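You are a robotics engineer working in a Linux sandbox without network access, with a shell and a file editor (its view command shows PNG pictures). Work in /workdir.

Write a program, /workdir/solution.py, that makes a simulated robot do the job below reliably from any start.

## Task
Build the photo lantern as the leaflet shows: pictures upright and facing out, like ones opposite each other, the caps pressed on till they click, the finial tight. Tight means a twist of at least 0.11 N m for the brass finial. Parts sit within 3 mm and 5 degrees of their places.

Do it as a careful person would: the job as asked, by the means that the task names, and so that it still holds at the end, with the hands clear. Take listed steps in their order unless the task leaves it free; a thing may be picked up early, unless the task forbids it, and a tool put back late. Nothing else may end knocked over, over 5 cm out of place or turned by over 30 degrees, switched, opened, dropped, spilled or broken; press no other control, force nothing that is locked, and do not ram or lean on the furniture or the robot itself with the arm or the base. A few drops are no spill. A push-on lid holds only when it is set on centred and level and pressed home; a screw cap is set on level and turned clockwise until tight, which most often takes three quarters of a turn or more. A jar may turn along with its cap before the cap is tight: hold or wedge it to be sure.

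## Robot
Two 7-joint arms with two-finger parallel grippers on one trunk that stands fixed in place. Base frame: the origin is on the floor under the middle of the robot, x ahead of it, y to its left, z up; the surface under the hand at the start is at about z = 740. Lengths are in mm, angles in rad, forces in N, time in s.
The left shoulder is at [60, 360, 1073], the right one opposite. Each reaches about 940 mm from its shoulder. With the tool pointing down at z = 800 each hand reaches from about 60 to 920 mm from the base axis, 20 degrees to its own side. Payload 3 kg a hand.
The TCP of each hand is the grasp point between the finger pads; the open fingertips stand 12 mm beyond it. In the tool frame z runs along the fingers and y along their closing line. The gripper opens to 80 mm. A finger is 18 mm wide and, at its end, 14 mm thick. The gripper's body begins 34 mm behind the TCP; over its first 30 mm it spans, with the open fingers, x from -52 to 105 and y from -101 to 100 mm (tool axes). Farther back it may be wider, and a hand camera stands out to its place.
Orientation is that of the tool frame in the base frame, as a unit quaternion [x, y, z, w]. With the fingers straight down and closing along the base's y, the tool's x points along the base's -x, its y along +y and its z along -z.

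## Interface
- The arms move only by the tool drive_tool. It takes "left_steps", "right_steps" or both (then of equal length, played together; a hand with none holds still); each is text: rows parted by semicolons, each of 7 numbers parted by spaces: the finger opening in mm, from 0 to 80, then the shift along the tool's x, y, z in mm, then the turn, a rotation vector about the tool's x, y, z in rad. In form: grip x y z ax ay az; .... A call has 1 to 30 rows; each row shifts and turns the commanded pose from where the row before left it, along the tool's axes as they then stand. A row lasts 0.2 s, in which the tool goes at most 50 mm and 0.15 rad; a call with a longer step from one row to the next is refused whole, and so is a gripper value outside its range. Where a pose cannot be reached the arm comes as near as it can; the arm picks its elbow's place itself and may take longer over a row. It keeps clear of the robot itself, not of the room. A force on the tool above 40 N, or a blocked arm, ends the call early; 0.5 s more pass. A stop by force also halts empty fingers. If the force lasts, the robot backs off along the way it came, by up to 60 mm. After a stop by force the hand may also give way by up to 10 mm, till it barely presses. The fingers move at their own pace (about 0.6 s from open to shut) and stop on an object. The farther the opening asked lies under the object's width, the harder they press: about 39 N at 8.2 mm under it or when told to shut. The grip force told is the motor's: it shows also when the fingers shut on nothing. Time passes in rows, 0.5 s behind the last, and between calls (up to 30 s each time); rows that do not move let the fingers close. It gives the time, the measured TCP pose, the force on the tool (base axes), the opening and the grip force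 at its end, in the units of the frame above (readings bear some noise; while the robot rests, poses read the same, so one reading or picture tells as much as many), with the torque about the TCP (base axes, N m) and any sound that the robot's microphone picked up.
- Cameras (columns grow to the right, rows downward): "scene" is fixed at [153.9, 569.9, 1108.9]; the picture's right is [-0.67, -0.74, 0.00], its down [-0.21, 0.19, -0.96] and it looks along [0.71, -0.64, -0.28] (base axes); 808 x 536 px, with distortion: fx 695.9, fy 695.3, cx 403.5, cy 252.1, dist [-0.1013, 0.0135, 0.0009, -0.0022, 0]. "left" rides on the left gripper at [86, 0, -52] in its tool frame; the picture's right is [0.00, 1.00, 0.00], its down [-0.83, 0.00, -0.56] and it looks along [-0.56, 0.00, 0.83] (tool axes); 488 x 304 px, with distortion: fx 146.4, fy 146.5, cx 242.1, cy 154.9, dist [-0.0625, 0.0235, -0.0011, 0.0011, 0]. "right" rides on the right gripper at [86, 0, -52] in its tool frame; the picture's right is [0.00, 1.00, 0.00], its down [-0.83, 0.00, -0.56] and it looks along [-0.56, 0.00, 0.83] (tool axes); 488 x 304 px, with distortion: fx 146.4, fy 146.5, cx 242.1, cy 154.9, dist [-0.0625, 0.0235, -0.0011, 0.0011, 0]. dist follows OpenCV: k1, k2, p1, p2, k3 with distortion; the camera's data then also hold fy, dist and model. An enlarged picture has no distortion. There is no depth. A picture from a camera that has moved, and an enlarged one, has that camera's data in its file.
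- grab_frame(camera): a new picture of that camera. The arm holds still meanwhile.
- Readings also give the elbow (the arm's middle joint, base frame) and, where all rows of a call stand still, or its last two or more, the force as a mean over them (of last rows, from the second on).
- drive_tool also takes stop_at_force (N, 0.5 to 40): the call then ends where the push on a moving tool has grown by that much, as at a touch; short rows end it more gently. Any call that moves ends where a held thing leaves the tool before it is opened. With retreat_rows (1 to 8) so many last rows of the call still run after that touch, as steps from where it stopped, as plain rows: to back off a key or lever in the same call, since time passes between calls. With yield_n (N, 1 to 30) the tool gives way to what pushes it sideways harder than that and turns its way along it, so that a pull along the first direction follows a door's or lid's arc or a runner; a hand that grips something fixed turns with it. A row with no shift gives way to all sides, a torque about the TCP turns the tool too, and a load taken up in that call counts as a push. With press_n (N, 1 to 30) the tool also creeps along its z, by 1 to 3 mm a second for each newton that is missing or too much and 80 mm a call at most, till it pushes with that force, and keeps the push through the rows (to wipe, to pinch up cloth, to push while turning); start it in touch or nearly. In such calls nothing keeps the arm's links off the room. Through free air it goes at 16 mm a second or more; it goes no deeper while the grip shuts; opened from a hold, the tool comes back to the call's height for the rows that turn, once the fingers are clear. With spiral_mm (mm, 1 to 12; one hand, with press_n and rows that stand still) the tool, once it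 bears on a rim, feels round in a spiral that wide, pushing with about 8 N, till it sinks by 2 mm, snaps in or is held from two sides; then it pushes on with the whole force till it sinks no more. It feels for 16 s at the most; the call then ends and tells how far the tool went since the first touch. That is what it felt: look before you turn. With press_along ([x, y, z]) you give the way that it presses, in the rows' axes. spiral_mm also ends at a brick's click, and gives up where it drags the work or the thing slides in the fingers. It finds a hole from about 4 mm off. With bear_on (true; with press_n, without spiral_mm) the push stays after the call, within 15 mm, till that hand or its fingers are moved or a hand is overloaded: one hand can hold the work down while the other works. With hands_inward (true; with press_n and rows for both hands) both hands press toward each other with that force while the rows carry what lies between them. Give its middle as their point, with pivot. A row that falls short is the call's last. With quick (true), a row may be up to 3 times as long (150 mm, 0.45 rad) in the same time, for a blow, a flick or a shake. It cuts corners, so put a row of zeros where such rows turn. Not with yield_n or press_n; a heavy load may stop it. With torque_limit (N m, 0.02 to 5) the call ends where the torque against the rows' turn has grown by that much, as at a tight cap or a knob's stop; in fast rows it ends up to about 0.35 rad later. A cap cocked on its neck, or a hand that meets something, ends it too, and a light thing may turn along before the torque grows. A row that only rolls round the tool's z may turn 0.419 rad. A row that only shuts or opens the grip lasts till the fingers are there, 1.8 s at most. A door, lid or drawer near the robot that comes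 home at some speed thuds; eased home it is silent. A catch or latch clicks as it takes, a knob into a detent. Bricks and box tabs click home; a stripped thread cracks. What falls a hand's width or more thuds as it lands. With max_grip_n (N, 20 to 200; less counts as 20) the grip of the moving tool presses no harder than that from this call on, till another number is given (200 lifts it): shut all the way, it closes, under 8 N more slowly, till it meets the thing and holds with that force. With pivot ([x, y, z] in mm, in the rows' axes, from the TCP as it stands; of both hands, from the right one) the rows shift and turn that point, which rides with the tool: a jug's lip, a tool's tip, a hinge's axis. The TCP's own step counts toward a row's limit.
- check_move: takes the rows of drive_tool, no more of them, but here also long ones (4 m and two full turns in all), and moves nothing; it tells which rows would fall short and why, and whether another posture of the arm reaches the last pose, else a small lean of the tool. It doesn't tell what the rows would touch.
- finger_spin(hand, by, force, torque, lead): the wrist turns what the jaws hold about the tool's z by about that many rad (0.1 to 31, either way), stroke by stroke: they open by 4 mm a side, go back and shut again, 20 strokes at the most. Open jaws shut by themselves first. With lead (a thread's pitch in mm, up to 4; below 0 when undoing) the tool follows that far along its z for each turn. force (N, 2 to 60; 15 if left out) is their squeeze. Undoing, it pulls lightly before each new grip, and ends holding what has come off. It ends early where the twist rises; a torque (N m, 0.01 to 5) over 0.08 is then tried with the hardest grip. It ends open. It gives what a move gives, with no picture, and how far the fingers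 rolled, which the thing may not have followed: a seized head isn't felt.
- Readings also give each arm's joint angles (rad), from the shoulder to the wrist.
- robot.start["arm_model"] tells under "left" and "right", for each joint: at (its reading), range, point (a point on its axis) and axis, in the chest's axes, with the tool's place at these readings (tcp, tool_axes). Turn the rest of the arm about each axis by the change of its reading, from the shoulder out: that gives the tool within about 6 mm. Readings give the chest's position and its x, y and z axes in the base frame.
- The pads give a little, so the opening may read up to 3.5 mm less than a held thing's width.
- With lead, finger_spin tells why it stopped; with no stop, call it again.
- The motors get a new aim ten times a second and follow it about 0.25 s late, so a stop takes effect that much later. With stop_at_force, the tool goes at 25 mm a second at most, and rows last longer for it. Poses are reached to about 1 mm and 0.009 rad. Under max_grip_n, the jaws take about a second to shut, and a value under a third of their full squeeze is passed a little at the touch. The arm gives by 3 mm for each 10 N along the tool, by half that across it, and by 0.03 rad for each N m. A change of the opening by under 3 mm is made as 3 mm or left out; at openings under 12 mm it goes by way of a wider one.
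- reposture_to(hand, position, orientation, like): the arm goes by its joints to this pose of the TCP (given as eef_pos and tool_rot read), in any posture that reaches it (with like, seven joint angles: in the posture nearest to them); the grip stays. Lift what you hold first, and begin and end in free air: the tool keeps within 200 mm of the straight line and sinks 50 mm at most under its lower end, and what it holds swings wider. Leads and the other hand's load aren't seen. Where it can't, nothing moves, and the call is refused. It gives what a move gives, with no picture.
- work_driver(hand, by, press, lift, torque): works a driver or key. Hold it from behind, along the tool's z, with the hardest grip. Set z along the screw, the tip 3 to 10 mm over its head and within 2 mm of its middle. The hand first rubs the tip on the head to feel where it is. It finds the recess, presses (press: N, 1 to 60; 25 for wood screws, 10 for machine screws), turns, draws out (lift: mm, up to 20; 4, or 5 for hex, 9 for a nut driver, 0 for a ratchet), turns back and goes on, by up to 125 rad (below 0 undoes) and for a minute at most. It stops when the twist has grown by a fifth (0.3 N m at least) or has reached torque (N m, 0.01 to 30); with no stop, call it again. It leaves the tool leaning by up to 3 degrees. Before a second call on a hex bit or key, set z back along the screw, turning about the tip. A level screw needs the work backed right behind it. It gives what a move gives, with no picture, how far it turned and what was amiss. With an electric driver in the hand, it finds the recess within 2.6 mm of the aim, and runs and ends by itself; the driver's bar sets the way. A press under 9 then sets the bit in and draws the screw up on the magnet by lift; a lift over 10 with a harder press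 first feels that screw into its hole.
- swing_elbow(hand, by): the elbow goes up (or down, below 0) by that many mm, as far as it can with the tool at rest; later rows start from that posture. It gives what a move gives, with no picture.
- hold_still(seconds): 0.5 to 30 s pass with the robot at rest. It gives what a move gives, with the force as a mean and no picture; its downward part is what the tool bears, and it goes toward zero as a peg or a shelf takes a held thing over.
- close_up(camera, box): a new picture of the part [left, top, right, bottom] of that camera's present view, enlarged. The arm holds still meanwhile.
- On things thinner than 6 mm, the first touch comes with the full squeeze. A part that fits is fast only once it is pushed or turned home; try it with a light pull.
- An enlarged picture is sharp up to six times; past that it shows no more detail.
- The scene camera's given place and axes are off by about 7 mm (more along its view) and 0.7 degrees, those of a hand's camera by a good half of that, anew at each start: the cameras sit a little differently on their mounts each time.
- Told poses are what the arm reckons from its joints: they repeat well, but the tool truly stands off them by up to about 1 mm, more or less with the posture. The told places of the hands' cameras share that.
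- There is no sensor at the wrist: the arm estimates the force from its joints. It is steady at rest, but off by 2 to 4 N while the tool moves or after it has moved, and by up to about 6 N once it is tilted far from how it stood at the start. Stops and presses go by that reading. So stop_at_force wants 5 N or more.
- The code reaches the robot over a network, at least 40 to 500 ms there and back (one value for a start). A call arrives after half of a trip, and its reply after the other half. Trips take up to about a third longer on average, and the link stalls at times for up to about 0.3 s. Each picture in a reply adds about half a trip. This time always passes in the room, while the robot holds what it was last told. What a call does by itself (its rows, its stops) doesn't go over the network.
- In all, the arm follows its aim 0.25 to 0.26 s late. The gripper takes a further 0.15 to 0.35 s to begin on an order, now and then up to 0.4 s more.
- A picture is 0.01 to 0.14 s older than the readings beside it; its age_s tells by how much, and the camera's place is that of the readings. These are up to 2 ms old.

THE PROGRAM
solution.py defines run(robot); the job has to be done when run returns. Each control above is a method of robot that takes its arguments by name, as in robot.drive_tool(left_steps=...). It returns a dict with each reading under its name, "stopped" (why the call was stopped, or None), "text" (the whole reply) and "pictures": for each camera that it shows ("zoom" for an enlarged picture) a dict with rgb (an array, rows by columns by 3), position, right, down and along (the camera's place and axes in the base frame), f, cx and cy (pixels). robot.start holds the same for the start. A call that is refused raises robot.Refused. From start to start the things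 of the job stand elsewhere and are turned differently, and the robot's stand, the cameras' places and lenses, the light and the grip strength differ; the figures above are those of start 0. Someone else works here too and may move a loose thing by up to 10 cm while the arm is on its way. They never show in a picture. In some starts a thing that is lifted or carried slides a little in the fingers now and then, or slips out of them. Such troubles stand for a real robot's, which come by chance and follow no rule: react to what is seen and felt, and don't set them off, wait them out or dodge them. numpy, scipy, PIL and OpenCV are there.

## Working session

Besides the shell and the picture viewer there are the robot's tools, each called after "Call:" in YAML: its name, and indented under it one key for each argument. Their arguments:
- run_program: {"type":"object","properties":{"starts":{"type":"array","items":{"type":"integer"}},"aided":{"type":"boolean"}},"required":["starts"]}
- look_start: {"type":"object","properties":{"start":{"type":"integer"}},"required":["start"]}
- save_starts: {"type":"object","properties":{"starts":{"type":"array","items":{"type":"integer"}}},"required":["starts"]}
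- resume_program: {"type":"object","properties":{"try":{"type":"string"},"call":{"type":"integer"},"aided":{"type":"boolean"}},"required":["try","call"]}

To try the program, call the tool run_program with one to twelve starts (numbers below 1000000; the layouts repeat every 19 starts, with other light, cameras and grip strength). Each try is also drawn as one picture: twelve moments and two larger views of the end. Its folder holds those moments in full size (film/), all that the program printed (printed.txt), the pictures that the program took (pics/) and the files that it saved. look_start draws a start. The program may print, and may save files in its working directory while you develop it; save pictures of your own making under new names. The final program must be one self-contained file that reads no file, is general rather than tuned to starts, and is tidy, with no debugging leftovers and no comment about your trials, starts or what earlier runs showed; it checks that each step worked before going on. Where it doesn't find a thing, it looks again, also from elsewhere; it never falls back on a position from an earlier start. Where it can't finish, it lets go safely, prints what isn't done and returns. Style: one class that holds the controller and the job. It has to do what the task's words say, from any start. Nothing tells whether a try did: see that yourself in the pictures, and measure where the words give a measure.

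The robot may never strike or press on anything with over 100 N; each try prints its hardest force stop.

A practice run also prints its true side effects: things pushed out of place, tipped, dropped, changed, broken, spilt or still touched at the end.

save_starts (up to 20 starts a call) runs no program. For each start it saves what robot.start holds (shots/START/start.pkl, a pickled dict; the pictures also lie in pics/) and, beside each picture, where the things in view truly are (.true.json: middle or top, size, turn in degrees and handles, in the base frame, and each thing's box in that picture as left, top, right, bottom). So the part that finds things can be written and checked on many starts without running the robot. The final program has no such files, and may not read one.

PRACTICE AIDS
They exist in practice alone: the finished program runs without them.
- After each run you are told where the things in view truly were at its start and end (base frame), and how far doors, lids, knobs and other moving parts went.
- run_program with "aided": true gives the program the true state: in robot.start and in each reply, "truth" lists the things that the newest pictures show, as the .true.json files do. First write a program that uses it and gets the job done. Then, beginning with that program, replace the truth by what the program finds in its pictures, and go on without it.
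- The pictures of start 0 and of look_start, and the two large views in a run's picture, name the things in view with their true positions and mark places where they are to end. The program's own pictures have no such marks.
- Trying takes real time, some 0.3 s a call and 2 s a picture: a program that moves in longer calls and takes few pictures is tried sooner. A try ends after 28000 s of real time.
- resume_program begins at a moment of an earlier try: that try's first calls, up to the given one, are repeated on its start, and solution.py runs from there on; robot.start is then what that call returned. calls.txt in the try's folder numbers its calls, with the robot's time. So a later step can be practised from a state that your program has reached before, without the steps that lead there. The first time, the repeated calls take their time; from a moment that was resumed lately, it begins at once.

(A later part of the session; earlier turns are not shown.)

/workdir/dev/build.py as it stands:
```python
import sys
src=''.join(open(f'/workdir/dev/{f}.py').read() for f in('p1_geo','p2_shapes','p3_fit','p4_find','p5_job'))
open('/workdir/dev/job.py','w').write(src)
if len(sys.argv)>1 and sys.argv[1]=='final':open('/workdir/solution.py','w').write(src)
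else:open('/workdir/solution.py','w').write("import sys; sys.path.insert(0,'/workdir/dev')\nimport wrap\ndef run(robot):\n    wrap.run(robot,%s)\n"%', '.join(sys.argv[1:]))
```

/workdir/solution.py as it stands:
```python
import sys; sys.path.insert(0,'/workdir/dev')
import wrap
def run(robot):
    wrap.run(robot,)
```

```bash
cd /workdir/dev; sed -n 1020,1540p p5_job.py
```

```text
                take = self.over_floor(place(T, (0, 0, points[:, 2].mean())), floor, yaw, tilt)
                x, y, z = place(inv(take) @ T, points).T
                y, z = y[np.abs(x) < 10], z[np.abs(x) < 10]
                for short, spare in ((0, 12), (0, 6), (5, 6), (10, 6)):
                    reached = y[z + short < FINGER_TIP - 2]
                    if np.ptp(y) + spare <= 80 and len(reached) and np.ptp(reached) > 0.97 * np.ptp(y):
                        cost = (tilt / 40) ** 2 + 44 + abs(wrap(skew, 90)) / 5 + short - spare / 3
                        yield cost, take @ pose((0, (y.min() + y.max()) / 2, -short)), np.ptp(y) + spare, {tilt: 0}

    def plan_setting_up(self, thing):
        """The best plan to take a thing to a free spot; if it is to lie there, then so that it can be stood up next."""
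        @functools.cache
        def next_effort(x, y, heading):
            ways = [(0, self.over_floor((x, y, 0), self.table, heading + skew, tilt)) for skew, tilt in ((180, 30), (0, -55))]
            return min(self.easiest_of(hand, ways, KIT[thing.kind].width + 20, others, 30)[0] for hand in self.hands)

        @functools.cache
        def putting(side, height, tilt, opening, heading):
            puts = [(n + (tilt / 40) ** 2 + (0 if heading is None else next_effort(*spot, (yaw + heading) % 360)),
                     self.over_floor((*spot, self.table + height), self.table, yaw, tilt))
                    for n, spot in enumerate(spots[side]) for yaw in range(0, 360, 30)]
            return self.easiest_of(self.hands[side < 0], puts, opening, others, 30)

        others = [other for other in self.things if other is not thing]
        spots = {hand.side: self.free_spots(hand, thing) for hand in self.hands}
        best = Record(cost=math.inf)
        for (cost, take, opening, later), hand in itertools.product(sorted(self.ways_to_set_up(thing), key=first), self.hands):
            if cost + 3 >= best.cost:
                break
            cost = self.easiest_of(hand, [(cost, take)], opening, self.things, 30)[0]
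            grip = inv(thing.T) @ take
            for tilt in sorted(later, key=later.get):
                if cost + later[tilt] + 1.5 < best.cost:
                    held = tool_pose((0, 0, 0), 0, tilt * DEG) @ inv(grip)
                    stands = lean_of(held) <= KIT[thing.kind].topple * DEG
                    effort, put = putting(hand.side, round(-place(held, SKINS[thing.kind])[:, 2].min()), tilt, opening,
                                          None if stands else 15 * round(heading_of(held) / DEG / 15))
                    if cost + later[tilt] + effort < best.cost:
                        best = make_plan(cost + later[tilt] + effort, hand, thing, take, put, grip)
                        best.origin, best.opening, best.widths = put @ best.hold, opening, (5, opening - 2)
        return best

    def plan_for_pane(self, thing):
        """The best plan to take a fallen pane by its side edges and stand it in the rack.

        Where no grip allows that, it is laid on a free spot so that the next grip will.
        """
        others = [other for other in self.things if other is not thing]
        best, slots = Record(cost=math.inf), self.free_slots(thing)

        def edge_grip(face, end, height, tilt):
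            on_face = pose((1.2 * face, 0, height), (0, face * math.pi / 2, 0)) @ upright(0, 0, 0, (face * end > 0) * math.pi)
            return on_face @ tool_pose((0, 0, finger_depth(tilt)), 0, tilt * DEG)

        @functools.cache
        def lying(face):
            """Handy poses on the table with this face up, and the effort to take it from there."""
            flat = spun(thing.kind, pose(-MIDDLES[thing.kind]), (0, -face * math.pi / 2, 0))
            poses = [upright(*spot, self.table + 1.2, yaw * DEG) @ flat
                     for spot in self.free_spots(self.hands[0], thing) for yaw in range(0, 360, 15)]
            again = [self.easiest_of(self.hands[0], [(30, T @ edge_grip(face, 1, 76, -50))], 84, others, 30)[0] for T in poses]
            return [(cost, T) for cost, T in zip(again, poses) if cost < math.inf]

        shapes = itertools.product(self.hands, (1, -1), (1, -1), (76, 60, 43, 26, 10), range(-50, 26, 5))
        for hand, face, end, height, tilt in shapes:
            grip = edge_grip(face, end, height, tilt)
            cost = (tilt / 40) ** 2 + abs(height - 43) / 40
            cost, take = self.easiest_of(hand, [(cost, thing.T @ grip)], 84, others, 30)
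            goals = [(max(tilt + 45, 0), rack.T @ slot, rack, slot) for rack, slot in slots if height > 43]
            if cost + 30 < best.cost:
                goals += [(extra, T, None, None) for extra, T in lying(face)]
            for extra, T, host, seat in goals:
                if cost + extra + 1.5 < best.cost:
                    effort, put = self.easiest_of(hand, [(cost + extra, T @ grip)], 80, others, 30)
                    if effort < best.cost:
                        best = make_plan(effort, hand, thing, take, put, grip)
                        best.host, best.seat, best.entry, best.origin = host, seat, GROOVE, thing.T if host else T
                        best.edgewise, best.opening, best.widths = True, 80.0, (74, 79.4)
        return best

    def plan_move(self, thing):
        return self.plan_for_pane(thing) if thing.kind in PANES else self.plan_setting_up(thing)

    def ways_to_push(self, thing):
        """Ways to push a thing along with the shut fingertips, to most room first: (effort, hand, tool, shift)."""
        @functools.cache
        def starts(x, y):
            """The tool poses just behind the thing for a push along (x, y), as (effort, hand, tool pose)."""
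            band = points[np.abs((points - middle) @ (y, -x, 0)) < 10]
            rear = band[np.argmin(band @ (x, y, 0))]
            behind = middle[:2] + ((rear - middle) @ (x, y, 0) - 20) * np.array([x, y])
            floors = [self.table] + [rear[2] - 4, rear[2] - 1] * int(rear[2] > self.table + 12)
            ways = []
            for floor, yaw, tilt, hand in itertools.product(floors, range(0, 360, 15), range(-50, 51, 10), self.hands):
                tool = tool_pose((*behind, floor), yaw * DEG, tilt * DEG) @ pose((-9 * np.sign(tilt), 0, -FINGER_TIP))
                cost = (floor - self.table) / 3 + (tilt / 40) ** 2
                ways.append((self.easiest_of(hand, [(cost, tool)], 0, self.things, 30)[0], hand, tool))
            return sorted((way for way in ways if way[0] < math.inf), key=first)

        others = [other for other in self.things if other is not thing]
        points, middle = place(thing.T, SKINS[thing.kind]), middle_of(thing)
        rolls = KIT[thing.kind].folds > 4 and has_fallen(thing)
        headings = (heading_of(thing.T) if has_fallen(thing) else yaw_of(thing.T)) / DEG + np.arange(0, 360, 22.5)
        shifts = [shift for distance in (20, 35, 55, 85, 120) for shift in self.free_shifts([thing], distance, headings)
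                  if not rolls or abs(np.cross(shift, thing.T[:3, 2])[2]) < 22]
        ends = middle[:2] + np.reshape(shifts, (-1, 3))[:, :2]
        merits = self.room_round(ends, thing) - np.maximum(np.abs(ends - (660, 0)) - (0, 300), 0).sum(axis=1)
        for shift in (shifts[k] for k in np.argsort(-merits)):
            for effort, hand, tool in starts(*unit(shift)[:2].round(3)):
                path = [pose(s * (shift + 8 * unit(shift))) @ tool for s in (0.25, 0.5, 0.75, 1)]
                if all(self.easiest_of(hand, [(0, T)], 0, others, 30)[0] < math.inf for T in path):
                    yield effort, hand, tool, shift
                    break

    def push(self, thing, hand, tool, shift):
        self.park(self.other(hand))
        self.handled, hand.grip = thing, 0.0
        self.failed.append(tool)
        self.travel(hand, tool)
        self.go(hand, [raised(tool, 25)], 30, stop_at_force=9)
        touched = self.go(hand, [raised(tool, -5)], 2, stop_at_force=7)
        start = raised(hand.aim, 0.7) if touched else tool
        lead = self.nearness(start, 0, [thing]) + 3
        thing.T, thing.doubtful = self.settled(thing, shift), True
        self.go(hand, [start])
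        self.go(hand, [pose(shift + lead * unit(shift)) @ start], 4, stop_at_force=15)
        self.go(hand, [pose(-3 * unit(shift)) @ hand.aim, raised(hand.aim, 30)], 10)
        self.take_stock()

    def settled(self, thing, shift):
        """How a thing would lie after a shift: on the bare table, once it is off what props it."""
        T = pose(shift) @ thing.T
        others = self.footprint([other for other in self.lying_about() if other is not thing])
        if KDTree(others).query(place(T, SKINS[thing.kind])[:, :2])[0].min() < 2:
            return T
        return self.on_table(thing.kind, T)

    def on_table(self, kind, T):
        """The pose, let down on the table; a pane lies flat there."""
        if kind in PANES:
            normal = math.copysign(1, T[2, 0]) * T[:3, 0]
            T = spun(kind, T, unit(np.cross(normal, UP)) @ T[:3, :3] * math.acos(min(normal[2], 1)))
        return raised(T, self.table - place(T, SKINS[kind])[:, 2].min())

    def ways_to_clear(self, thing):
        """Plans that take a standing neighbour of a thing elsewhere: a pane to another slot, others to a free spot."""
        for other in self.loose(*STEPS):
            if other is thing or has_fallen(other) or self.distance(thing, other) > 100:
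                continue
            if other.kind in PANES:
                goals = [(rack.T @ slot, rack, slot) for rack, slot in self.free_slots(other)
                         if gap(rack.T @ slot, other.T)[0] > 50 and gap(rack.T @ slot, other.T)[1] < 1]
            else:
                spots = self.free_spots(self.nearest_hand(middle_of(other)), other)[:2]
                goals = [(upright(*spot, self.table, yaw_of(other.T)), None, None) for spot in spots]
            for (T, host, seat), (plan,) in zip(goals, self.plan([other], [T for T, _, _ in goals])):
                if plan.cost < math.inf:
                    plan.host, plan.seat, plan.entry = host, seat, GROOVE
                    plan.origin = other.T if host else plan.put @ inv(plan.take)
                    yield plan, T

    @staticmethod
    def distance(thing, other):
        """How far a thing's middle is from another thing, seen from above."""
        return np.linalg.norm(place(other.T, SKINS[other.kind])[:, :2] - middle_of(thing)[:2], axis=1).min()

    def make_room(self, thing):
        """Push a thing that no grip reaches, or take away what hems it in: so that a grip does, or more nearly."""
        def prospect(movers, poses):
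            with supposing(movers, poses):
                x, _, z = middle_of(thing)
                crowding = sum(max(120 - self.distance(thing, other), 0) * np.ptp(SKINS[other.kind][:, 2]) / 500
                               for other in self.loose("base", *STEPS) if other is not thing)
                return min(self.plan_move(thing).cost, 80 + z - self.table + max(x - 820, 0) / 2 + crowding)

        options, movers, away = [], self.lantern(), self.base.T[:3, 3] - middle_of(thing)
        for effort, hand, tool, shift in itertools.islice(self.ways_to_push(thing), 12):
            cost = prospect([thing], [self.settled(thing, shift)]) + np.linalg.norm(shift) / 8 + effort
            options.append((cost, self.push, (thing, hand, tool, shift)))
        for plan, T in self.ways_to_clear(thing):
            options.append((prospect([plan.thing], [T]) + plan.cost / 2 + 8, self.relocate, (plan,)))
        shifts = [shift for distance in (25, 45, 70) for shift in self.free_shifts(movers, distance, range(0, 360, 20))
                  if shift @ unit(away) > 10 and np.linalg.norm(away) < 200]
        for shift in sorted(shifts, key=lambda shift: 0.5 * max(shift[0], 0) - shift @ unit(away))[:6]:
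            cost = prospect(movers, [pose(shift) @ mover.T for mover in movers]) + np.linalg.norm(shift) / 8 + 16
            options.append((cost, self.drag, (movers, shift)))
        if not options:
            raise Setback(f"no grip reaches the {thing.kind}")
        _, remedy, arguments = min(options, key=lambda option: option[0] + 8 * self.remedies.count(option[1]))
        self.remedies.append(remedy)
        remedy(*arguments)

    def relocate(self, plan):
        """Take a thing to a slot of the rack or a place on the table, and look at it anew."""
        self.take(plan)
        if plan.host:
            self.insert(plan)
            plan.thing.doubtful = True
            self.let_go(plan)
        else:
            self.failed.append(plan.put)
            self.set_down(plan)
        self.seek(plan.thing.kind)

    def set_up(self, thing):
        """Take a thing that has fallen or is hemmed in one move toward standing free."""
        plan = self.plan_move(thing)
        if plan.cost < math.inf:
            return self.relocate(plan)
        self.make_room(thing)
        self.seek(thing.kind)

    def set_down(self, plan):
        """Set the load down at the plan's origin, by touch."""
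        hand = plan.hand
        goal = plan.origin @ plan.take @ inv(plan.grip) @ inv(hand.hold)
        self.travel(hand, goal)
        self.go(hand, [raised(goal, 14)], 20)
        self.go(hand, [raised(goal, -1.5)], 2, stop_at_force=7)
        plan.thing.doubtful = True
        self.let_go(plan)

    # ------------------------------------------------------------ seating a part

    def measure(self, plan, reach, enough):
        """Measure a part and the lantern together; gives how well the pictures bear the part out.

        The part is sought where it should be and, unless the support for that is enough, more widely.
        """
        hand, thing, base = plan.hand, plan.thing, plan.host.T
        if hand.load:
            frame, spans = self.tool(hand), {0: (12, 0.6), 2: (14, 0.7), 4: (0.2, 0.012)}
            tight, wide = np.array([0.7, 0.3, 0.7, 0.004, 0.006, 0.004]), np.array([6, 0.5, 8, 0.01, 0.1, 0.01])
            thing.T = frame @ plan.hold
        else:
            frame, spans = thing.T, {2: (12, 0.7)}
            tight, wide = np.array([0.7, 0.7, 0.7, 0.004, 0.004, 0.01]), np.array([1, 1, 8, 0.03, 0.03, 0.02])
        views = [self.snap_thing(hand.name, thing, 6), self.snap_thing(hand.name, plan.host, 5)]
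        mouth = raised(base @ plan.seat, plan.entry)
        if hand.load and thing.T[2, 3] > mouth[2, 3]:
            foot = SKINS[thing.kind][SKINS[thing.kind][:, 2] < 12]
            views.append(self.snap(hand.name, [place(T, foot) for T in (mouth, thing.T)], 8))
        onlookers = ["scene"] * self.scene_helps + [self.other(hand).name] * (thing.kind in PANES or not self.scene_helps)
        views += [self.snap_thing(camera, seen, 8) for camera in onlookers for seen in (thing, plan.host)]
        hosts = [plan.host] + [other for other in self.all_of("frame", "roof") if other.fast]
        spreads = dict(base=np.array([reach, reach, 0.6, 0.001, 0.001, 0.004 * reach]), part=tight)
        spreads.update({camera: np.array([1.5, 1.5, 1.5, 0.001, 0.001, 0.002]) for camera in onlookers})
        spreads.update({host.kind: np.array([0.5, 0.5, 0.4, 0.002, 0.002, 0.01]) for host in hosts[1:]})
        values = {name: np.zeros(6) for name in spreads}
        of_part, of_base = [], []
        for view in views:
            drift = [(view.camera, base, 1)] if view.camera in onlookers else []
            of_part.append(self.sight(view, thing, [("part", frame, 1)] + drift))
            for host in hosts:
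                own = [] if host is plan.host else [(host.kind, host.T, 1)]
                of_base.append(self.sight(view, host, own + [("base", base, 1)] + drift))
        near = [s for s in of_base if s.view.camera == hand.name]
        if reach > 3:
            vote(near, values, "base", {0: (reach, 0.6), 1: (reach, 0.6), 5: (0.008 * reach, 0.01)}, 2 * reach)
        refine(of_base, values, spreads, (2.5, 1.6))
        refine(of_part + of_base, values, spreads, (2, 1.4, 1, 0.7))
        self.judge(of_part + of_base, values)
        if max(support_of(near), support_of(of_base)) < (0.3 if reach > 3 else 0.18):
            if support_of(near, blind=None) is not None:
                raise Setback(f"the {plan.host.kind} is not where it was")
            values["base"], spreads["base"] = np.zeros(6), np.zeros(6)
        support, slid = support_of(of_part, blind=0.5), None
        if support < enough:
            trial = dict(values, part=np.zeros(6))
            vote(of_part, trial, "part", spans, 28)
            refine(of_part + of_base, trial, dict(spreads, part=wide), (2, 1.4, 1, 0.7))
            self.judge(of_part + of_base, trial)
            if support_of(of_part) > max(support + 0.06, 0.6) and sum(s.count for s in of_part) > 60:
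                values, support, slid = trial, support_of(of_part), True
        for host, s in zip(hosts, near):
            self.shift_thing(host, moved(s, values))
        thing.T = moved(of_part[0], values)
        if hand.load:
            hand.hold = inv(frame) @ thing.T
            plan.hold = hand.hold if slid else plan.hold
        return support

    def seated(self, plan, T):
        """The pose of a part in its seat that lies nearest in turn to T."""
        seat = plan.host.T @ plan.seat
        for host in self.built():
            if (plan.thing.kind, host.kind) in (("roof", "frame"), ("finial", "roof")):
                seat = host.T @ inv(host.seat) @ plan.seat
        folds, turn = KIT[plan.thing.kind].folds, yaw_of(inv(seat) @ T)
        return seat @ pose(turn=(0, 0, turn - wrap(turn, 2 * math.pi / folds) * (folds <= 4)))

    def seat_goal(self, plan):
        """The tool pose that has the load in its seat."""
        return self.seated(plan, plan.put @ plan.hand.hold) @ inv(plan.hand.hold)

    def off_seat(self, plan, T):
        """How far a part at T is beside its seat, over it, and turned from it."""
        seat = self.seated(plan, T)
        away = T[:3, 3] - seat[:3, 3]
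        return math.hypot(*away[:2]), float(away[2]), gap(T, seat)[1]

    def line_up(self, plan):
        """Bring the load just over its seat, till the cameras show it in line."""
        hand, thing = plan.hand, plan.thing
        self.travel(hand, raised(self.seat_goal(plan), plan.entry + 6))
        if self.measure(plan, 7, 0.95) < 0.35:
            raise Setback(f"the {thing.kind} is not in the fingers as it should be")
        beside, over, angle = self.off_seat(plan, thing.T)
        if beside > 2 or angle > 0.03 or over > plan.entry + 35:
            self.go(hand, [raised(self.seat_goal(plan), plan.entry + 24)], 25)
        for height in (6, 5, 4, 4):
            if self.go(hand, [raised(self.seat_goal(plan), plan.entry + height)], 20, stop_at_force=9):
                raise Setback(f"the {thing.kind} met something over its seat")
            self.drive(hand, [STILL])
            self.measure(plan, 3, 0.8)
            beside, _, angle = self.off_seat(plan, hand.aim @ hand.hold)
            if beside < 0.45 and angle < 0.008:
                break

    def lower(self, plan, feel):
        """Let the load down into its seat, with feel also feeling round for it; tells whether it is there."""
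        hand, thing, kit = plan.hand, plan.thing, KIT[plan.thing.kind]
        goal = self.seat_goal(plan)
        legs = [(plan.entry + 3, 5)] + [(plan.entry - 6, 1.5), (7, 5)] * (plan.entry > 30) + [(-1.5, 1.5)]
        for force in (7, 10):
            for height, step in legs:
                if hand.aim[2, 3] > goal[2, 3] + height - 2 and self.go(hand, [raised(goal, height)], step,
                                                                        stop_at_force=force):
                    break
            if self.off_seat(plan, thing.T)[1] < kit.rest:
                break
            if feel and force == 7 and self.off_seat(plan, thing.T)[1] > plan.entry - 8:
                self.press(hand, 9, [STILL] * 5, spiral_mm=2.5)
                goal = pose((*(hand.aim - goal)[:2, 3], 0)) @ goal
        felt = self.off_seat(plan, thing.T)[1]
        if felt > kit.rest + 8:
            return False
        self.drive(hand, [STILL])
        self.measure(plan, 2, 0.5 if felt < kit.rest else 0.95)
        beside, over, _ = self.off_seat(plan, thing.T)
        return beside < 3 and over < kit.rest + 1

    def insert(self, plan):
        for attempt in range(5 if plan.edgewise else 3):
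            self.line_up(plan)
            self.heard = ""
            if self.lower(plan, feel=attempt > 0 and not plan.edgewise):
                return
        raise Setback(f"the {plan.thing.kind} does not go in")

    def leave_in_seat(self, plan):
        """Take a part to be in its seat till a look tells otherwise."""
        thing = plan.thing
        thing.T = self.seated(plan, plan.put @ plan.hand.hold)
        thing.seat = plan.seat @ pose(turn=(0, 0, yaw_of(inv(self.base.T @ plan.seat) @ thing.T)))

    def confirm(self, plan, reach, proof):
        """How far over its seat a part shows that the hand has left; infinite if askew, None if it isn't there."""
        thing = plan.thing
        thing.T = self.seated(plan, thing.T)
        if self.measure(plan, reach, 0.5) < proof:
            return None
        beside, over, _ = self.off_seat(plan, thing.T)
        if beside > 3 or lean_of(thing.T) > 5 * DEG:
            return math.inf
        if thing.kind not in ("frame", "roof"):
            thing.T = raised(self.seated(plan, thing.T), over)
        return over

    # ------------------------------------------------------------ making fast

    def click_on(self, plan):
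        """Press a cap home with the shut fingertips; tells whether it was heard to click."""
        hand, thing = plan.hand, plan.thing
        if "snap" not in self.heard:
            self.set_grip(hand, 0)
            top = pose(place(thing.T, (0, 0, CAP_TOP)))
            top[:3, :3] = hand.aim[:3, :3]
            top = top @ pose((0, 0, -FINGER_TIP))
            self.go(hand, [raised(top, 6)])
            self.go(hand, [raised(top, -5)], 1.5, stop_at_force=7)
            self.press(hand, 29, [STILL] * 10)
            if "snap" not in self.heard:
                self.go(hand, [raised(hand.aim, -14)], 0.7, stop_at_force=36 - self.read(hand, "wrist_force")[2])
            self.go(hand, [raised(top, 25)], 15)
        return "snap" in self.heard

    def screw_on(self, hand):
        """Spin the finial down till the twist rises, and once more to be sure; tells whether it is tight."""
        tight = False
        for _ in range(8):
            reply = self.call("finger_spin", hand=hand.name, by=4 if tight else 20, lead=1.0, force=18, torque=0.18)
            self.forget_aim(hand)
            was_tight, tight = tight, "torque asked for" in str(reply["stopped"])
            if was_tight and tight:
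                return True
        return False

    # ------------------------------------------------------------ the steps

    def put_in(self, plan):
        self.insert(plan)
        plan.hand.load = None
        self.leave_in_seat(plan)
        self.finish(plan)

    def finish(self, plan):
        """With the fingers round a seated part: make it fast, leave it and check it."""
        hand, thing = plan.hand, plan.thing
        tight = thing.kind != "finial" or self.screw_on(hand)
        self.let_go(plan)
        over = self.confirm(plan, 2, 0.3)
        if over is None or over > 3:
            raise Setback(f"the {thing.kind} does not sit in its seat")
        thing.fast = self.click_on(plan) if thing.kind == "cap" else tight
        if not thing.fast:
            raise Setback(f"the {thing.kind} is not fast")

    def revisit(self, thing):
        """Look again at a part that was left in or near its seat, and do what it still needs."""
        plan = self.handle(thing, thing.T)
        plan.host, plan.seat, self.heard = self.base, thing.seat, ""
        self.park(self.other(plan.hand))
        plan.hand.grip = 60.0
        self.travel(plan.hand, thing.T @ plan.take)
        over = self.confirm(plan, 5, 0.3 if thing.kind == "light" else 0.42)
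        if over is None:
            thing.seat = None
            raise Setback(f"the {thing.kind} is not in the lantern")
        if over > max(KIT[thing.kind].rest, 3):
            self.take(plan)
            thing.seat = None
            self.put_in(plan)
        elif thing.kind in ("cap", "finial"):
            self.reach_for(plan)
            self.finish(plan)
        else:
            thing.fast = True

    def advance(self, kind):
        """Get one more part of a kind built in, going on from wherever it was left."""
        for hand in self.hands:
            if hand.load:
                return self.carry_on(hand.plan)
        for thing in self.all_of(kind):
            if thing.seat is not None and not thing.fast:
                return self.revisit(thing)
        self.seek(kind)
        if kind == "frame" and self.standing("finial") and self.allot("finial")[0] >= OUT_OF_REACH:
            self.draw_in("finial", OUT_OF_REACH)
        for _ in range(8):
            plan = self.choose(kind)
            if plan:
                self.remedies = []
                self.take(plan)
                return self.put_in(plan)
            if not self.loose(kind):
                break
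            self.set_up(max(self.loose(kind), key=has_fallen))
        raise Setback(f"no {kind} stands ready to be taken")

    def carry_on(self, plan):
        """Seat a part that is still in the hand, or set it down if the grip no longer suits."""
        hand, thing = plan.hand, plan.thing
        self.park(self.other(hand))
        put = None
        if plan.host is self.base:
            _, put = self.easiest(hand, thing, self.base.T @ plan.seat, inv(hand.hold), KIT[thing.kind].entry + 10)
        if put is None:
            self.set_down(plan)
            raise Setback(f"the {thing.kind} had to be set down")
        plan.put = put
        self.put_in(plan)

    def back_off(self):
        """Take both hands straight up out of whatever went wrong."""
        for hand in self.hands:
            self.forget_aim(hand)
            if not hand.load and self.read(hand, "grip_force") > 5:
                self.set_grip(hand, self.read(hand, "width") + 8)
            top = self.lifted(hand, hand.aim)
            if gap(hand.aim, top)[0] > 1:
                self.go(hand, [raised(hand.aim, min(20, gap(hand.aim, top)[0]))], 5)
                self.go(hand, [top], 20)

    def lacking(self, kind):
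        return KIT[kind].count - sum(thing.fast for thing in self.all_of(kind))

    def build(self):
        """Step by step through the leaflet; after a setback look at the bench anew and go on."""
        ready, setbacks = False, []
        while any(map(self.lacking, STEPS)) and len(setbacks) < 12 and max(map(setbacks.count, setbacks), default=0) < 5:
            try:
                if not ready:
                    self.back_off()
                    self.get_ready()
                self.advance(next(kind for kind in STEPS if self.lacking(kind)))
                ready, setbacks = True, []
            except Setback as setback:
                self.report(f"Setback: {setback}.")
                ready, setbacks = False, setbacks + [str(setback)]
        self.leave()

    def leave(self):
        """Let go safely, take the hands clear and tell what is not done."""
        with contextlib.suppress(Setback):
            self.back_off()
        for hand in self.hands:
            with contextlib.suppress(Setback):
                if hand.load:
                    self.set_down(hand.plan)
                self.park(hand)
        left = [f"{self.lacking(kind)} {kind}" for kind in STEPS if self.lacking(kind)]
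        self.report("Not built in: " + ", ".join(left) + "." if left else "The lantern is built.")

    def report(self, text):
        print(text)


def run(robot):
    LanternBuilder(robot).build()
```

```bash
cd /workdir/dev; cat p4_find.py; cat /tmp/t4.py
```

```text
# ---------------------------------------------------------------- finding things by their colours

WORK_X, WORK_Y, CELL = (530.0, 1060.0), (-470.0, 470.0), 2.0


def circle(r, z, n=8):
    return [(r * math.cos(a), r * math.sin(a), z) for a in np.arange(n) * 2 * math.pi / n]


def square(r, z, along=(-0.8, 0.0, 0.8)):
    return [p for a in along for p in ((r, a * r, z), (-r, a * r, z), (a * r, r, z), (a * r, -r, z))]


def sheet(ys, zs, lean=0.0):
    return [(z * math.sin(lean), y, z * math.cos(lean)) for y in ys for z in zs]


# For each kind: the height of its foot over the table, the turns to try, and where colours are (+) or are not (-).
LOOKS = {
    "base": (0, np.arange(-45, 45, 6), [("wood", 1, square(58, 24) + square(32, 24, [0])), ("dark", 0.5, circle(22, 28)),
                                       ("wood", -0.7, square(72, 24))]),
    "frame": (8, np.arange(-45, 45, 6), [("wood", 1, square(53, 8) + square(38, 8)), ("wood", -0.6, square(66, 8)),
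                                        ("wood", -0.8, square(20, 8))]),
    "roof": (0, np.arange(-45, 45, 6), [("dark", 1, square(31, 12) + square(18, 24)), ("dark", -0.9, square(44, 8))]),
    "post": (12, [0], [("dark", 1, [p for z in (8, 28, 48, 68, 88) for p in circle(4, z, 4)]),
                       ("dark", -0.5, [p for z in (16, 48, 80) for p in circle(20, z)]),
                       ("dark", -0.3, [(0, 0, 110)]), ("wood", 0.5, circle(14, 0))]),
    "cap": (0, [0], [("brass", 1, circle(3.5, 8)), ("brass", -0.8, circle(15, 8)), ("wood", -0.8, circle(18, 8))]),
    "finial": (0, [0], [("brass", 1, circle(9.5, 4) + circle(3, 20, 4)), ("wood", -0.8, circle(26, 8))]),
    "light": (0, [0], [("pale", 1, circle(15, 22) + circle(9, 22)), ("pale", -0.9, circle(30, 16))]),
    "tube": (0, [0], [("pale", 1, circle(26.5, 70, 16)), ("pale", -0.6, circle(35, 70, 16)), ("wood", -1, circle(18, 40)),
                      ("pale", -0.3, circle(19, 70))]),
    "hills": (8, np.arange(-42, 43, 7), [("sky", 0.5, sheet((-35, 0, 20, 35), (72, 82))),
                                        ("green", 0.5, sheet((-35, -12, 12, 35), (20, 32))),
                                        ("sky", -0.4, sheet((-45, 45), (64, 80)) + sheet((-20, 20), [94])),
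                                        ("green", -0.4, sheet((-45, 45), (20, 32)) + sheet((-20, 20), [8]))]),
    "dog": (8, np.arange(-42, 43, 7), [("pink", 0.7, sheet([-36], (64, 72, 82)) + sheet((-24, -12, 0, 36), [84])),
                                      ("dark", 0.3, sheet((-32, 34), (24, 40))), ("pale", 0.2, sheet((-8, 4), (20, 32))),
                                      ("pink", -0.5, sheet((-45, 45), (64, 80)) + sheet((-20, 20), [94]))]),
    "leaflet": (0, np.arange(-20, 21, 4), [("pale", 1, sheet(range(-200, 201, 25), (5, 12, 40), LEAFLET_LEAN)),
                                          ("pale", -1, sheet(range(-200, 201, 25), [-10], 1.5)),
                                          ("pale", -0.3, sheet((-225, 225), (12, 40), LEAFLET_LEAN))]),
}

# For what may have fallen: its colour, and the leans at which it comes to rest on the bare table.
RESTS = {"light": ("pale", (0, 90, 138)), "tube": ("pale", (0, 90)), "post": ("dark", (0, 90)), "frame": ("wood", (0,)),
         "cap": ("brass", (0, 90, 180)), "roof": ("dark", (0, 126)), "finial": ("brass", (0, 90, 117)),
         "dog": ("print", (5, 45, 90)), "hills": ("print", (5, 45, 90))}
PANE_FACE = sheet((-34, -17, 0, 17, 34), (5, 24, 43, 62, 81))
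PANE_RIM = sheet((-45, 45), (5, 24, 43, 62, 81)) + sheet((-34, -17, 0, 17, 34), (-5, 91))


def fallen_look(kind, lean):
    """The like of a LOOKS entry for a thing that rests on the table at this lean."""
    if not lean:
        return 0, *LOOKS[kind][1:]
    colour, points = RESTS[kind][0], place(resting(kind, lean), SKINS[kind])
    low, high, middle = points.min(axis=0) - 10, points.max(axis=0) + 10, points.mean(axis=0)
    inside = middle + 0.75 * (points[::len(points) // 30] - middle)
    outside = [(x, y, middle[2]) for x in (low[0], 0, high[0]) for y in (low[1], 0, high[1]) if x or y]
    return 0, np.arange(0, 360, 15), [(colour, 1, inside), (colour, -0.7, outside), ("wood", -0.5 * (colour == "brass"), outside)]


def colours(rgb):
    """How much each pixel is of each colour, from its values as multiples of the table's own."""
    r, g, b = np.moveaxis(rgb, 2, 0)
    light, whole = rgb.mean(axis=2), rgb.sum(axis=2) + 0.3
    warmth, greenness = (r - b) / whole, (g - (r + b) / 2) / whole

    def above(value, low, high):
        return np.clip((value - low) / (high - low), 0, 1).astype(np.float32)

    maps = dict(wood=above(warmth, 0.10, 0.18) * above(greenness, -0.06, -0.03) * above((r - g) / whole, 0.0, 0.03),
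                brass=above((g - b) / whole, 0.11, 0.18) * above((r - g) / whole, 0.0, 0.03),
                dark=above(-light, -0.72, -0.55) * above(-np.abs(warmth), -0.2, -0.12),
                pale=above(light, 1.15, 1.4) * above(-np.abs(warmth), -0.16, -0.1),
                green=above(greenness, 0.05, 0.1) * above((g - r) / whole, 0.0, 0.04),
                sky=above(-warmth, 0.03, 0.08) * above(light, 0.7, 0.9),
                pink=above((r - g) / whole, 0.04, 0.08) * above(-(g - b) / whole, -0.06, -0.03))
    return dict(maps, print=np.max([maps[name] for name in ("pale", "green", "sky", "pink")], axis=0))


def unmasked(view, things):
    """Where a hand's view shows neither the fingers nor these things."""
    free = np.ones(view.rgb.shape[:2], np.float32)
    fingers = [place(view.tool, list(itertools.product(*box))) for box in hand_boxes(view.opening)[:4]]
    for points in fingers + [place(thing.T, SKINS[thing.kind]) for thing in things]:
        pixels, depth = project(view, points)
        if (depth > 10).any():
            cv2.fillConvexPoly(free, cv2.convexHull(pixels[depth > 10].astype(np.int32)), 0.0)
    return free


def colour_plan(views, table, masked):
    """Views from one place, laid on the table's plane and told apart by colour, without the masked things."""
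    origin, size = np.array([WORK_X[0] - 80, WORK_Y[0] - 180]), (650, 400)
    y, x = np.meshgrid(np.arange(size[0]) * CELL + origin[1], np.arange(size[1]) * CELL + origin[0])
    ground = np.stack([x, y, np.full_like(x, table)], axis=-1)
    total, weight = np.zeros(x.shape + (3,)), np.zeros(x.shape)
    for view in views:
        pixels, depth = project(view, ground)
        inside = (depth > 20) & (pixels > 1).all(axis=2) & (pixels < view.size - 2).all(axis=2)
        share = inside * sample(unmasked(view, masked), pixels) * view.f ** 2
        total += share[..., None] * sample(cv2.GaussianBlur(view.rgb, (0, 0), 0.7), pixels)
        weight += share
    seen = weight > 1
    rgb = total / np.maximum(weight, 1)[..., None]
    top = seen & (x > 570) & (x < 920) & (np.abs(y) < 400)
    top = rgb[top if top.sum() > 500 else seen] + 1
    light = top.mean(axis=1, keepdims=True)
    grey = np.median(top / light, axis=0) * np.median(light)
    maps = {name: share * seen for name, share in dict(colours(rgb / grey), seen=np.ones_like(x, np.float32)).items()}
    return Record(views=views, eye=views[0].T[:3, 3], table=table, origin=origin, grey=grey, maps=maps)


def propose(plans, kind, count, look=None):
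    """The likeliest places of a kind of thing in some colour plans, as (score, pose); near views count most."""
    foot, turns, probes = look or LOOKS[kind]
    pad = 120
    nx, ny = (int((span[1] - span[0]) / CELL) for span in (WORK_X, WORK_Y))
    corner = np.array([WORK_X[0], WORK_Y[0]])
    cells = corner + CELL * np.moveaxis(np.indices((nx + 2 * pad, ny + 2 * pad)) - pad, 0, 2)
    nearness = [((((cells - plan.eye[:2]) / 300) ** 2).sum(axis=2) + 1).astype(np.float32) ** -1.5 for plan in plans]

    def lifted(plan, colour, z):
        k = (plan.eye[2] - plan.table) / max(plan.eye[2] - plan.table - z, 20.0)
        shift = (plan.eye[:2] + k * (corner - pad * CELL - plan.eye[:2]) - plan.origin) / CELL
        return cv2.warpAffine(plan.maps[colour], np.array([[k, 0, shift[1]], [0, k, shift[0]]]),
                              cells.shape[1::-1], flags=cv2.INTER_LINEAR | cv2.WARP_INVERSE_MAP)

    @functools.lru_cache(64)
    def level(colour, z):
        shown, seen = (sum(w * lifted(plan, c, z) for plan, w in zip(plans, nearness)) for c in (colour, "seen"))
        return shown / (seen + 1e-4)

    best, best_turn = np.full((nx, ny), -9.0, np.float32), np.zeros((nx, ny))
    for turn in np.array(turns) * DEG:
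        score = np.zeros((nx, ny), np.float32)
        for colour, weight, points in probes:
            for x, y, z in place(upright(0, 0, foot, turn), points):
                i, j = pad + round(x / CELL), pad + round(y / CELL)
                score += weight / len(points) * level(colour, 2 * round(z / 2))[i:i + nx, j:j + ny]
        best_turn[score > best] = turn
        best = np.maximum(best, score)
    best = cv2.GaussianBlur(best, (0, 0), 0.8)
    found = []
    while len(found) < count and best.max() > 0.2:
        i, j = np.unravel_index(best.argmax(), best.shape)
        found.append((float(best[i, j]), upright(*cells[pad + i, pad + j], plans[0].table + foot, best_turn[i, j])))
        cv2.circle(best, (int(j), int(i)), int(max(np.abs(SKINS[kind][:, :2]).max() * 0.8, 20) / CELL), -9.0, -1)
    return found


def probe(view, turns, places, probes):
    """The score of colour probes in a view with colour maps, for each of many turns and places."""
    score = 0
    for colour, weight, points in probes:
        pixels = project(view, np.array(points) @ turns.transpose(0, 2, 1) + places[:, None])[0]
        score += weight * sample(view.maps[colour], pixels).mean(axis=1)
    return score


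def search_pane(kind, views, at, table):
    """The rough pose of a pane that lies any way round near a place: a random search that narrows on its colours."""
    luck, middle = np.random.default_rng(0), MIDDLES[kind]
    probes = [("print", 1, PANE_FACE), ("print", -1, PANE_RIM), ("dark", 0.6 * (kind == "dog"), PANE_FACE)]
    turns = Rotation.from_quat(luck.normal(size=(20000, 4))).as_matrix()
    middles = luck.uniform((*(at[:2] - 50), table), (*(at[:2] + 50), table + 70), (len(turns), 3))
    for spread in 0.65 ** np.arange(8):
        middles[:, 2] = np.maximum(middles[:, 2], table + np.abs(turns[:, 2]) @ SKINS[kind].std(axis=0))
        best = np.argsort(-sum(probe(view, turns, middles - turns @ middle, probes) for view in views))[:200]
        found = pose(middles[best[0]], Rotation.from_matrix(turns[best[0]]).as_rotvec()) @ pose(-middle)
        best = np.repeat(best, 25)
        turns = turns[best] @ Rotation.from_rotvec(luck.normal(0, 0.2 * spread, (len(best), 3))).as_matrix()
        middles = middles[best] + luck.normal(0, 7 * spread, (len(best), 3))
    return found


def spun(kind, T, turn):
    """The pose, turned about the thing's middle."""
    return T @ pose(MIDDLES[kind], turn) @ pose(-MIDDLES[kind])


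def tell_pane(guess, T, views):
    """Of both kinds and a pane's four like poses, what the views show; among equals, the nearest to a guess."""
    def merit(option):
        kind, U = option
        sides = [LOOKS[kind][2] if place(inv(U), view.T[:3, 3])[0] < 0 else [("pale", 1, PANE_FACE)] for view in views]
        score = sum(probe(view, U[None, :3, :3], U[None, :3, 3], side)[0] for view, side in zip(views, sides))
        return score - 0.04 * gap(U, guess.T)[1] + 0.2 * (kind == guess.kind)

    return max(((kind, spun(kind, T, math.pi * axis)) for kind in ("dog", "hills") for axis in np.eye(4, 3)), key=merit)


import sys;sys.path.insert(0,'/workdir/dev')
from wrap import *
class L:
    n=0
    def log(s,*a):print('   ',*a,flush=True)
seen=[]
for f in sorted(sum([glob.glob('/workdir/runs/'+a+'.pkl') for a in sys.argv[1:]],[])):
    b=Dev.__new__(Dev);vars(b).update(pickle.load(open(f,'rb')));b.robot=L();upgrade(b);b.failed=[]
    for t in [t for t in b.loose(*RESTS) if has_fallen(t) and KIT[t.kind].waist]:
        key=(f.split('/')[3],t.kind,middle_of(t))
        if any(k[:2]==key[:2] and math.dist(k[2],key[2])<6 for k in seen):continue
        seen.append(key)
        print(f[14:],t.kind,middle_of(t).round(),round(lean_of(t.T)/DEG),'head',round(heading_of(t.T)/DEG),'base',b.base.T[:2,3].round())
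        p=b.plan_move(t);t0=time.time()
        if p.cost==math.inf:
            try:b.make_room(t)
            except job.Setback as e:print(e)
            print(f'{time.time()-t0:.0f}s')
```

```bash
cd /workdir/dev; time python3 /tmp/t4.py 043_start124/setup561; cat sum.sh
```

```text
043_start124/setup561.pkl dog [784. 207. 763.] 90 head -95 base [698.   4.]
    SETUP none dog
    SETUP clear hills left [737.16 195.72 791.1 ] > [738.81 307.99 832.92]
10s
#!/bin/bash
# sum.sh RUN [N]
for d in /workdir/runs/$1*; do echo "--- $(basename $d)"; grep -E "^(DROP|MADE OUT|SETUP|REPORT|WAY|END|Traceback|GIVEUP)" $d/log.txt | sed -E 's/([0-9]{3})\.[0-9]* /\1 /g; s/\.[0-9]* *\]/]/g; s/ +/ /g; s/REPORT Setback: //; s/MADE OUT/SAW/; s/ str [0-9]+ bend [0-9]+//g; s/ face \[[^]]*\]//; s/ \([0-9]+s\)//; s/ [0-9]+s$//; s/\| call /#/; s/call /#/' | cut -c1-170 | head -${2:-40}; done
real	0m11.292s
user	0m9.711s
sys	0m1.412s
```

```bash
cd /workdir/dev; cat > /tmp/x.drops <<'E'
{140:([('post',0,40),('post',1,200),('dog',0,60),('hills',1,150)],'hills'),
 141:([('light',0,90),('post',2,90),('dog',1,120),('hills',0,250)],'hills'),
 142:([('tube',0,120),('post',1,130),('dog',0,190),('hills',1,40)],'hills'),
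 143:([('post',3,60),('dog',1,280),('hills',0,90),('hills',0,200)],'hills'),
 144:([('post',0,280),('dog',0,30),('dog',0,170),('hills',1,110)],'hills'),
 145:([('light',0,220),('post',2,160),('dog',1,75),('hills',0,135)],'hills'),
 146:([('tube',0,50),('post',1,25),('dog',0,230),('hills',1,300)],'hills'),
 147:([('post',3,240),('dog',1,145),('hills',0,55),('hills',0,175)],'hills'),
 148:([('dog',0,100),('frame',0,80),('cap',1,120),('roof',0,150)],None),
 149:([('post',2,110),('cap',0,40),('roof',0,60),('finial',0,130)],None),
 150:([('hills',1,210),('frame',0,220),('cap',3,260),('finial',0,50)],None),
 151:([('post',0,175),('dog',1,35),('roof',0,270),('finial',0,240)],None),
 0:([],None)}
E
python3 build.py "None,0,'/tmp/x.drops'"; python3 /tmp/undef.py; df -h /workdir | tail -1; du -sh /workdir/rec /workdir/runs
```

```text
unused .blocked c
unused .hand_boxes w
unused .box_distance ahead
unused .scan_edges line
unused .refine doubt
unused .LanternBuilder.sight line
unused .LanternBuilder.locate frame
unused .LanternBuilder.find_base spent
unused .LanternBuilder.take_stock masked
unused .LanternBuilder.make_out_pane free
unused .LanternBuilder.free_slots tree
unused .LanternBuilder.make_out at
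unused .LanternBuilder.seek plans
unused .LanternBuilder.nearness back
unused .LanternBuilder.clearance x
unused .LanternBuilder.straddle hinge
unused .LanternBuilder.free_shifts own
unused .LanternBuilder.free_shifts tree
unused .LanternBuilder.ways_to_set_up left
unused .LanternBuilder.plan_for_pane.lying flat
unused .LanternBuilder.ways_to_push rolls
unused .LanternBuilder.ways_to_push headings
unused .LanternBuilder.measure foot
no attr set()
long [308, 511, 522, 529, 552, 951, 1028, 1224, 1236, 1333, 1434, 1602, 1703, 1718, 1731, 1756, 1765, 1947, 2196]
/dev/vda        252G  7.9G   74G  10% /
94M	/workdir/rec
6.4G	/workdir/runs
```

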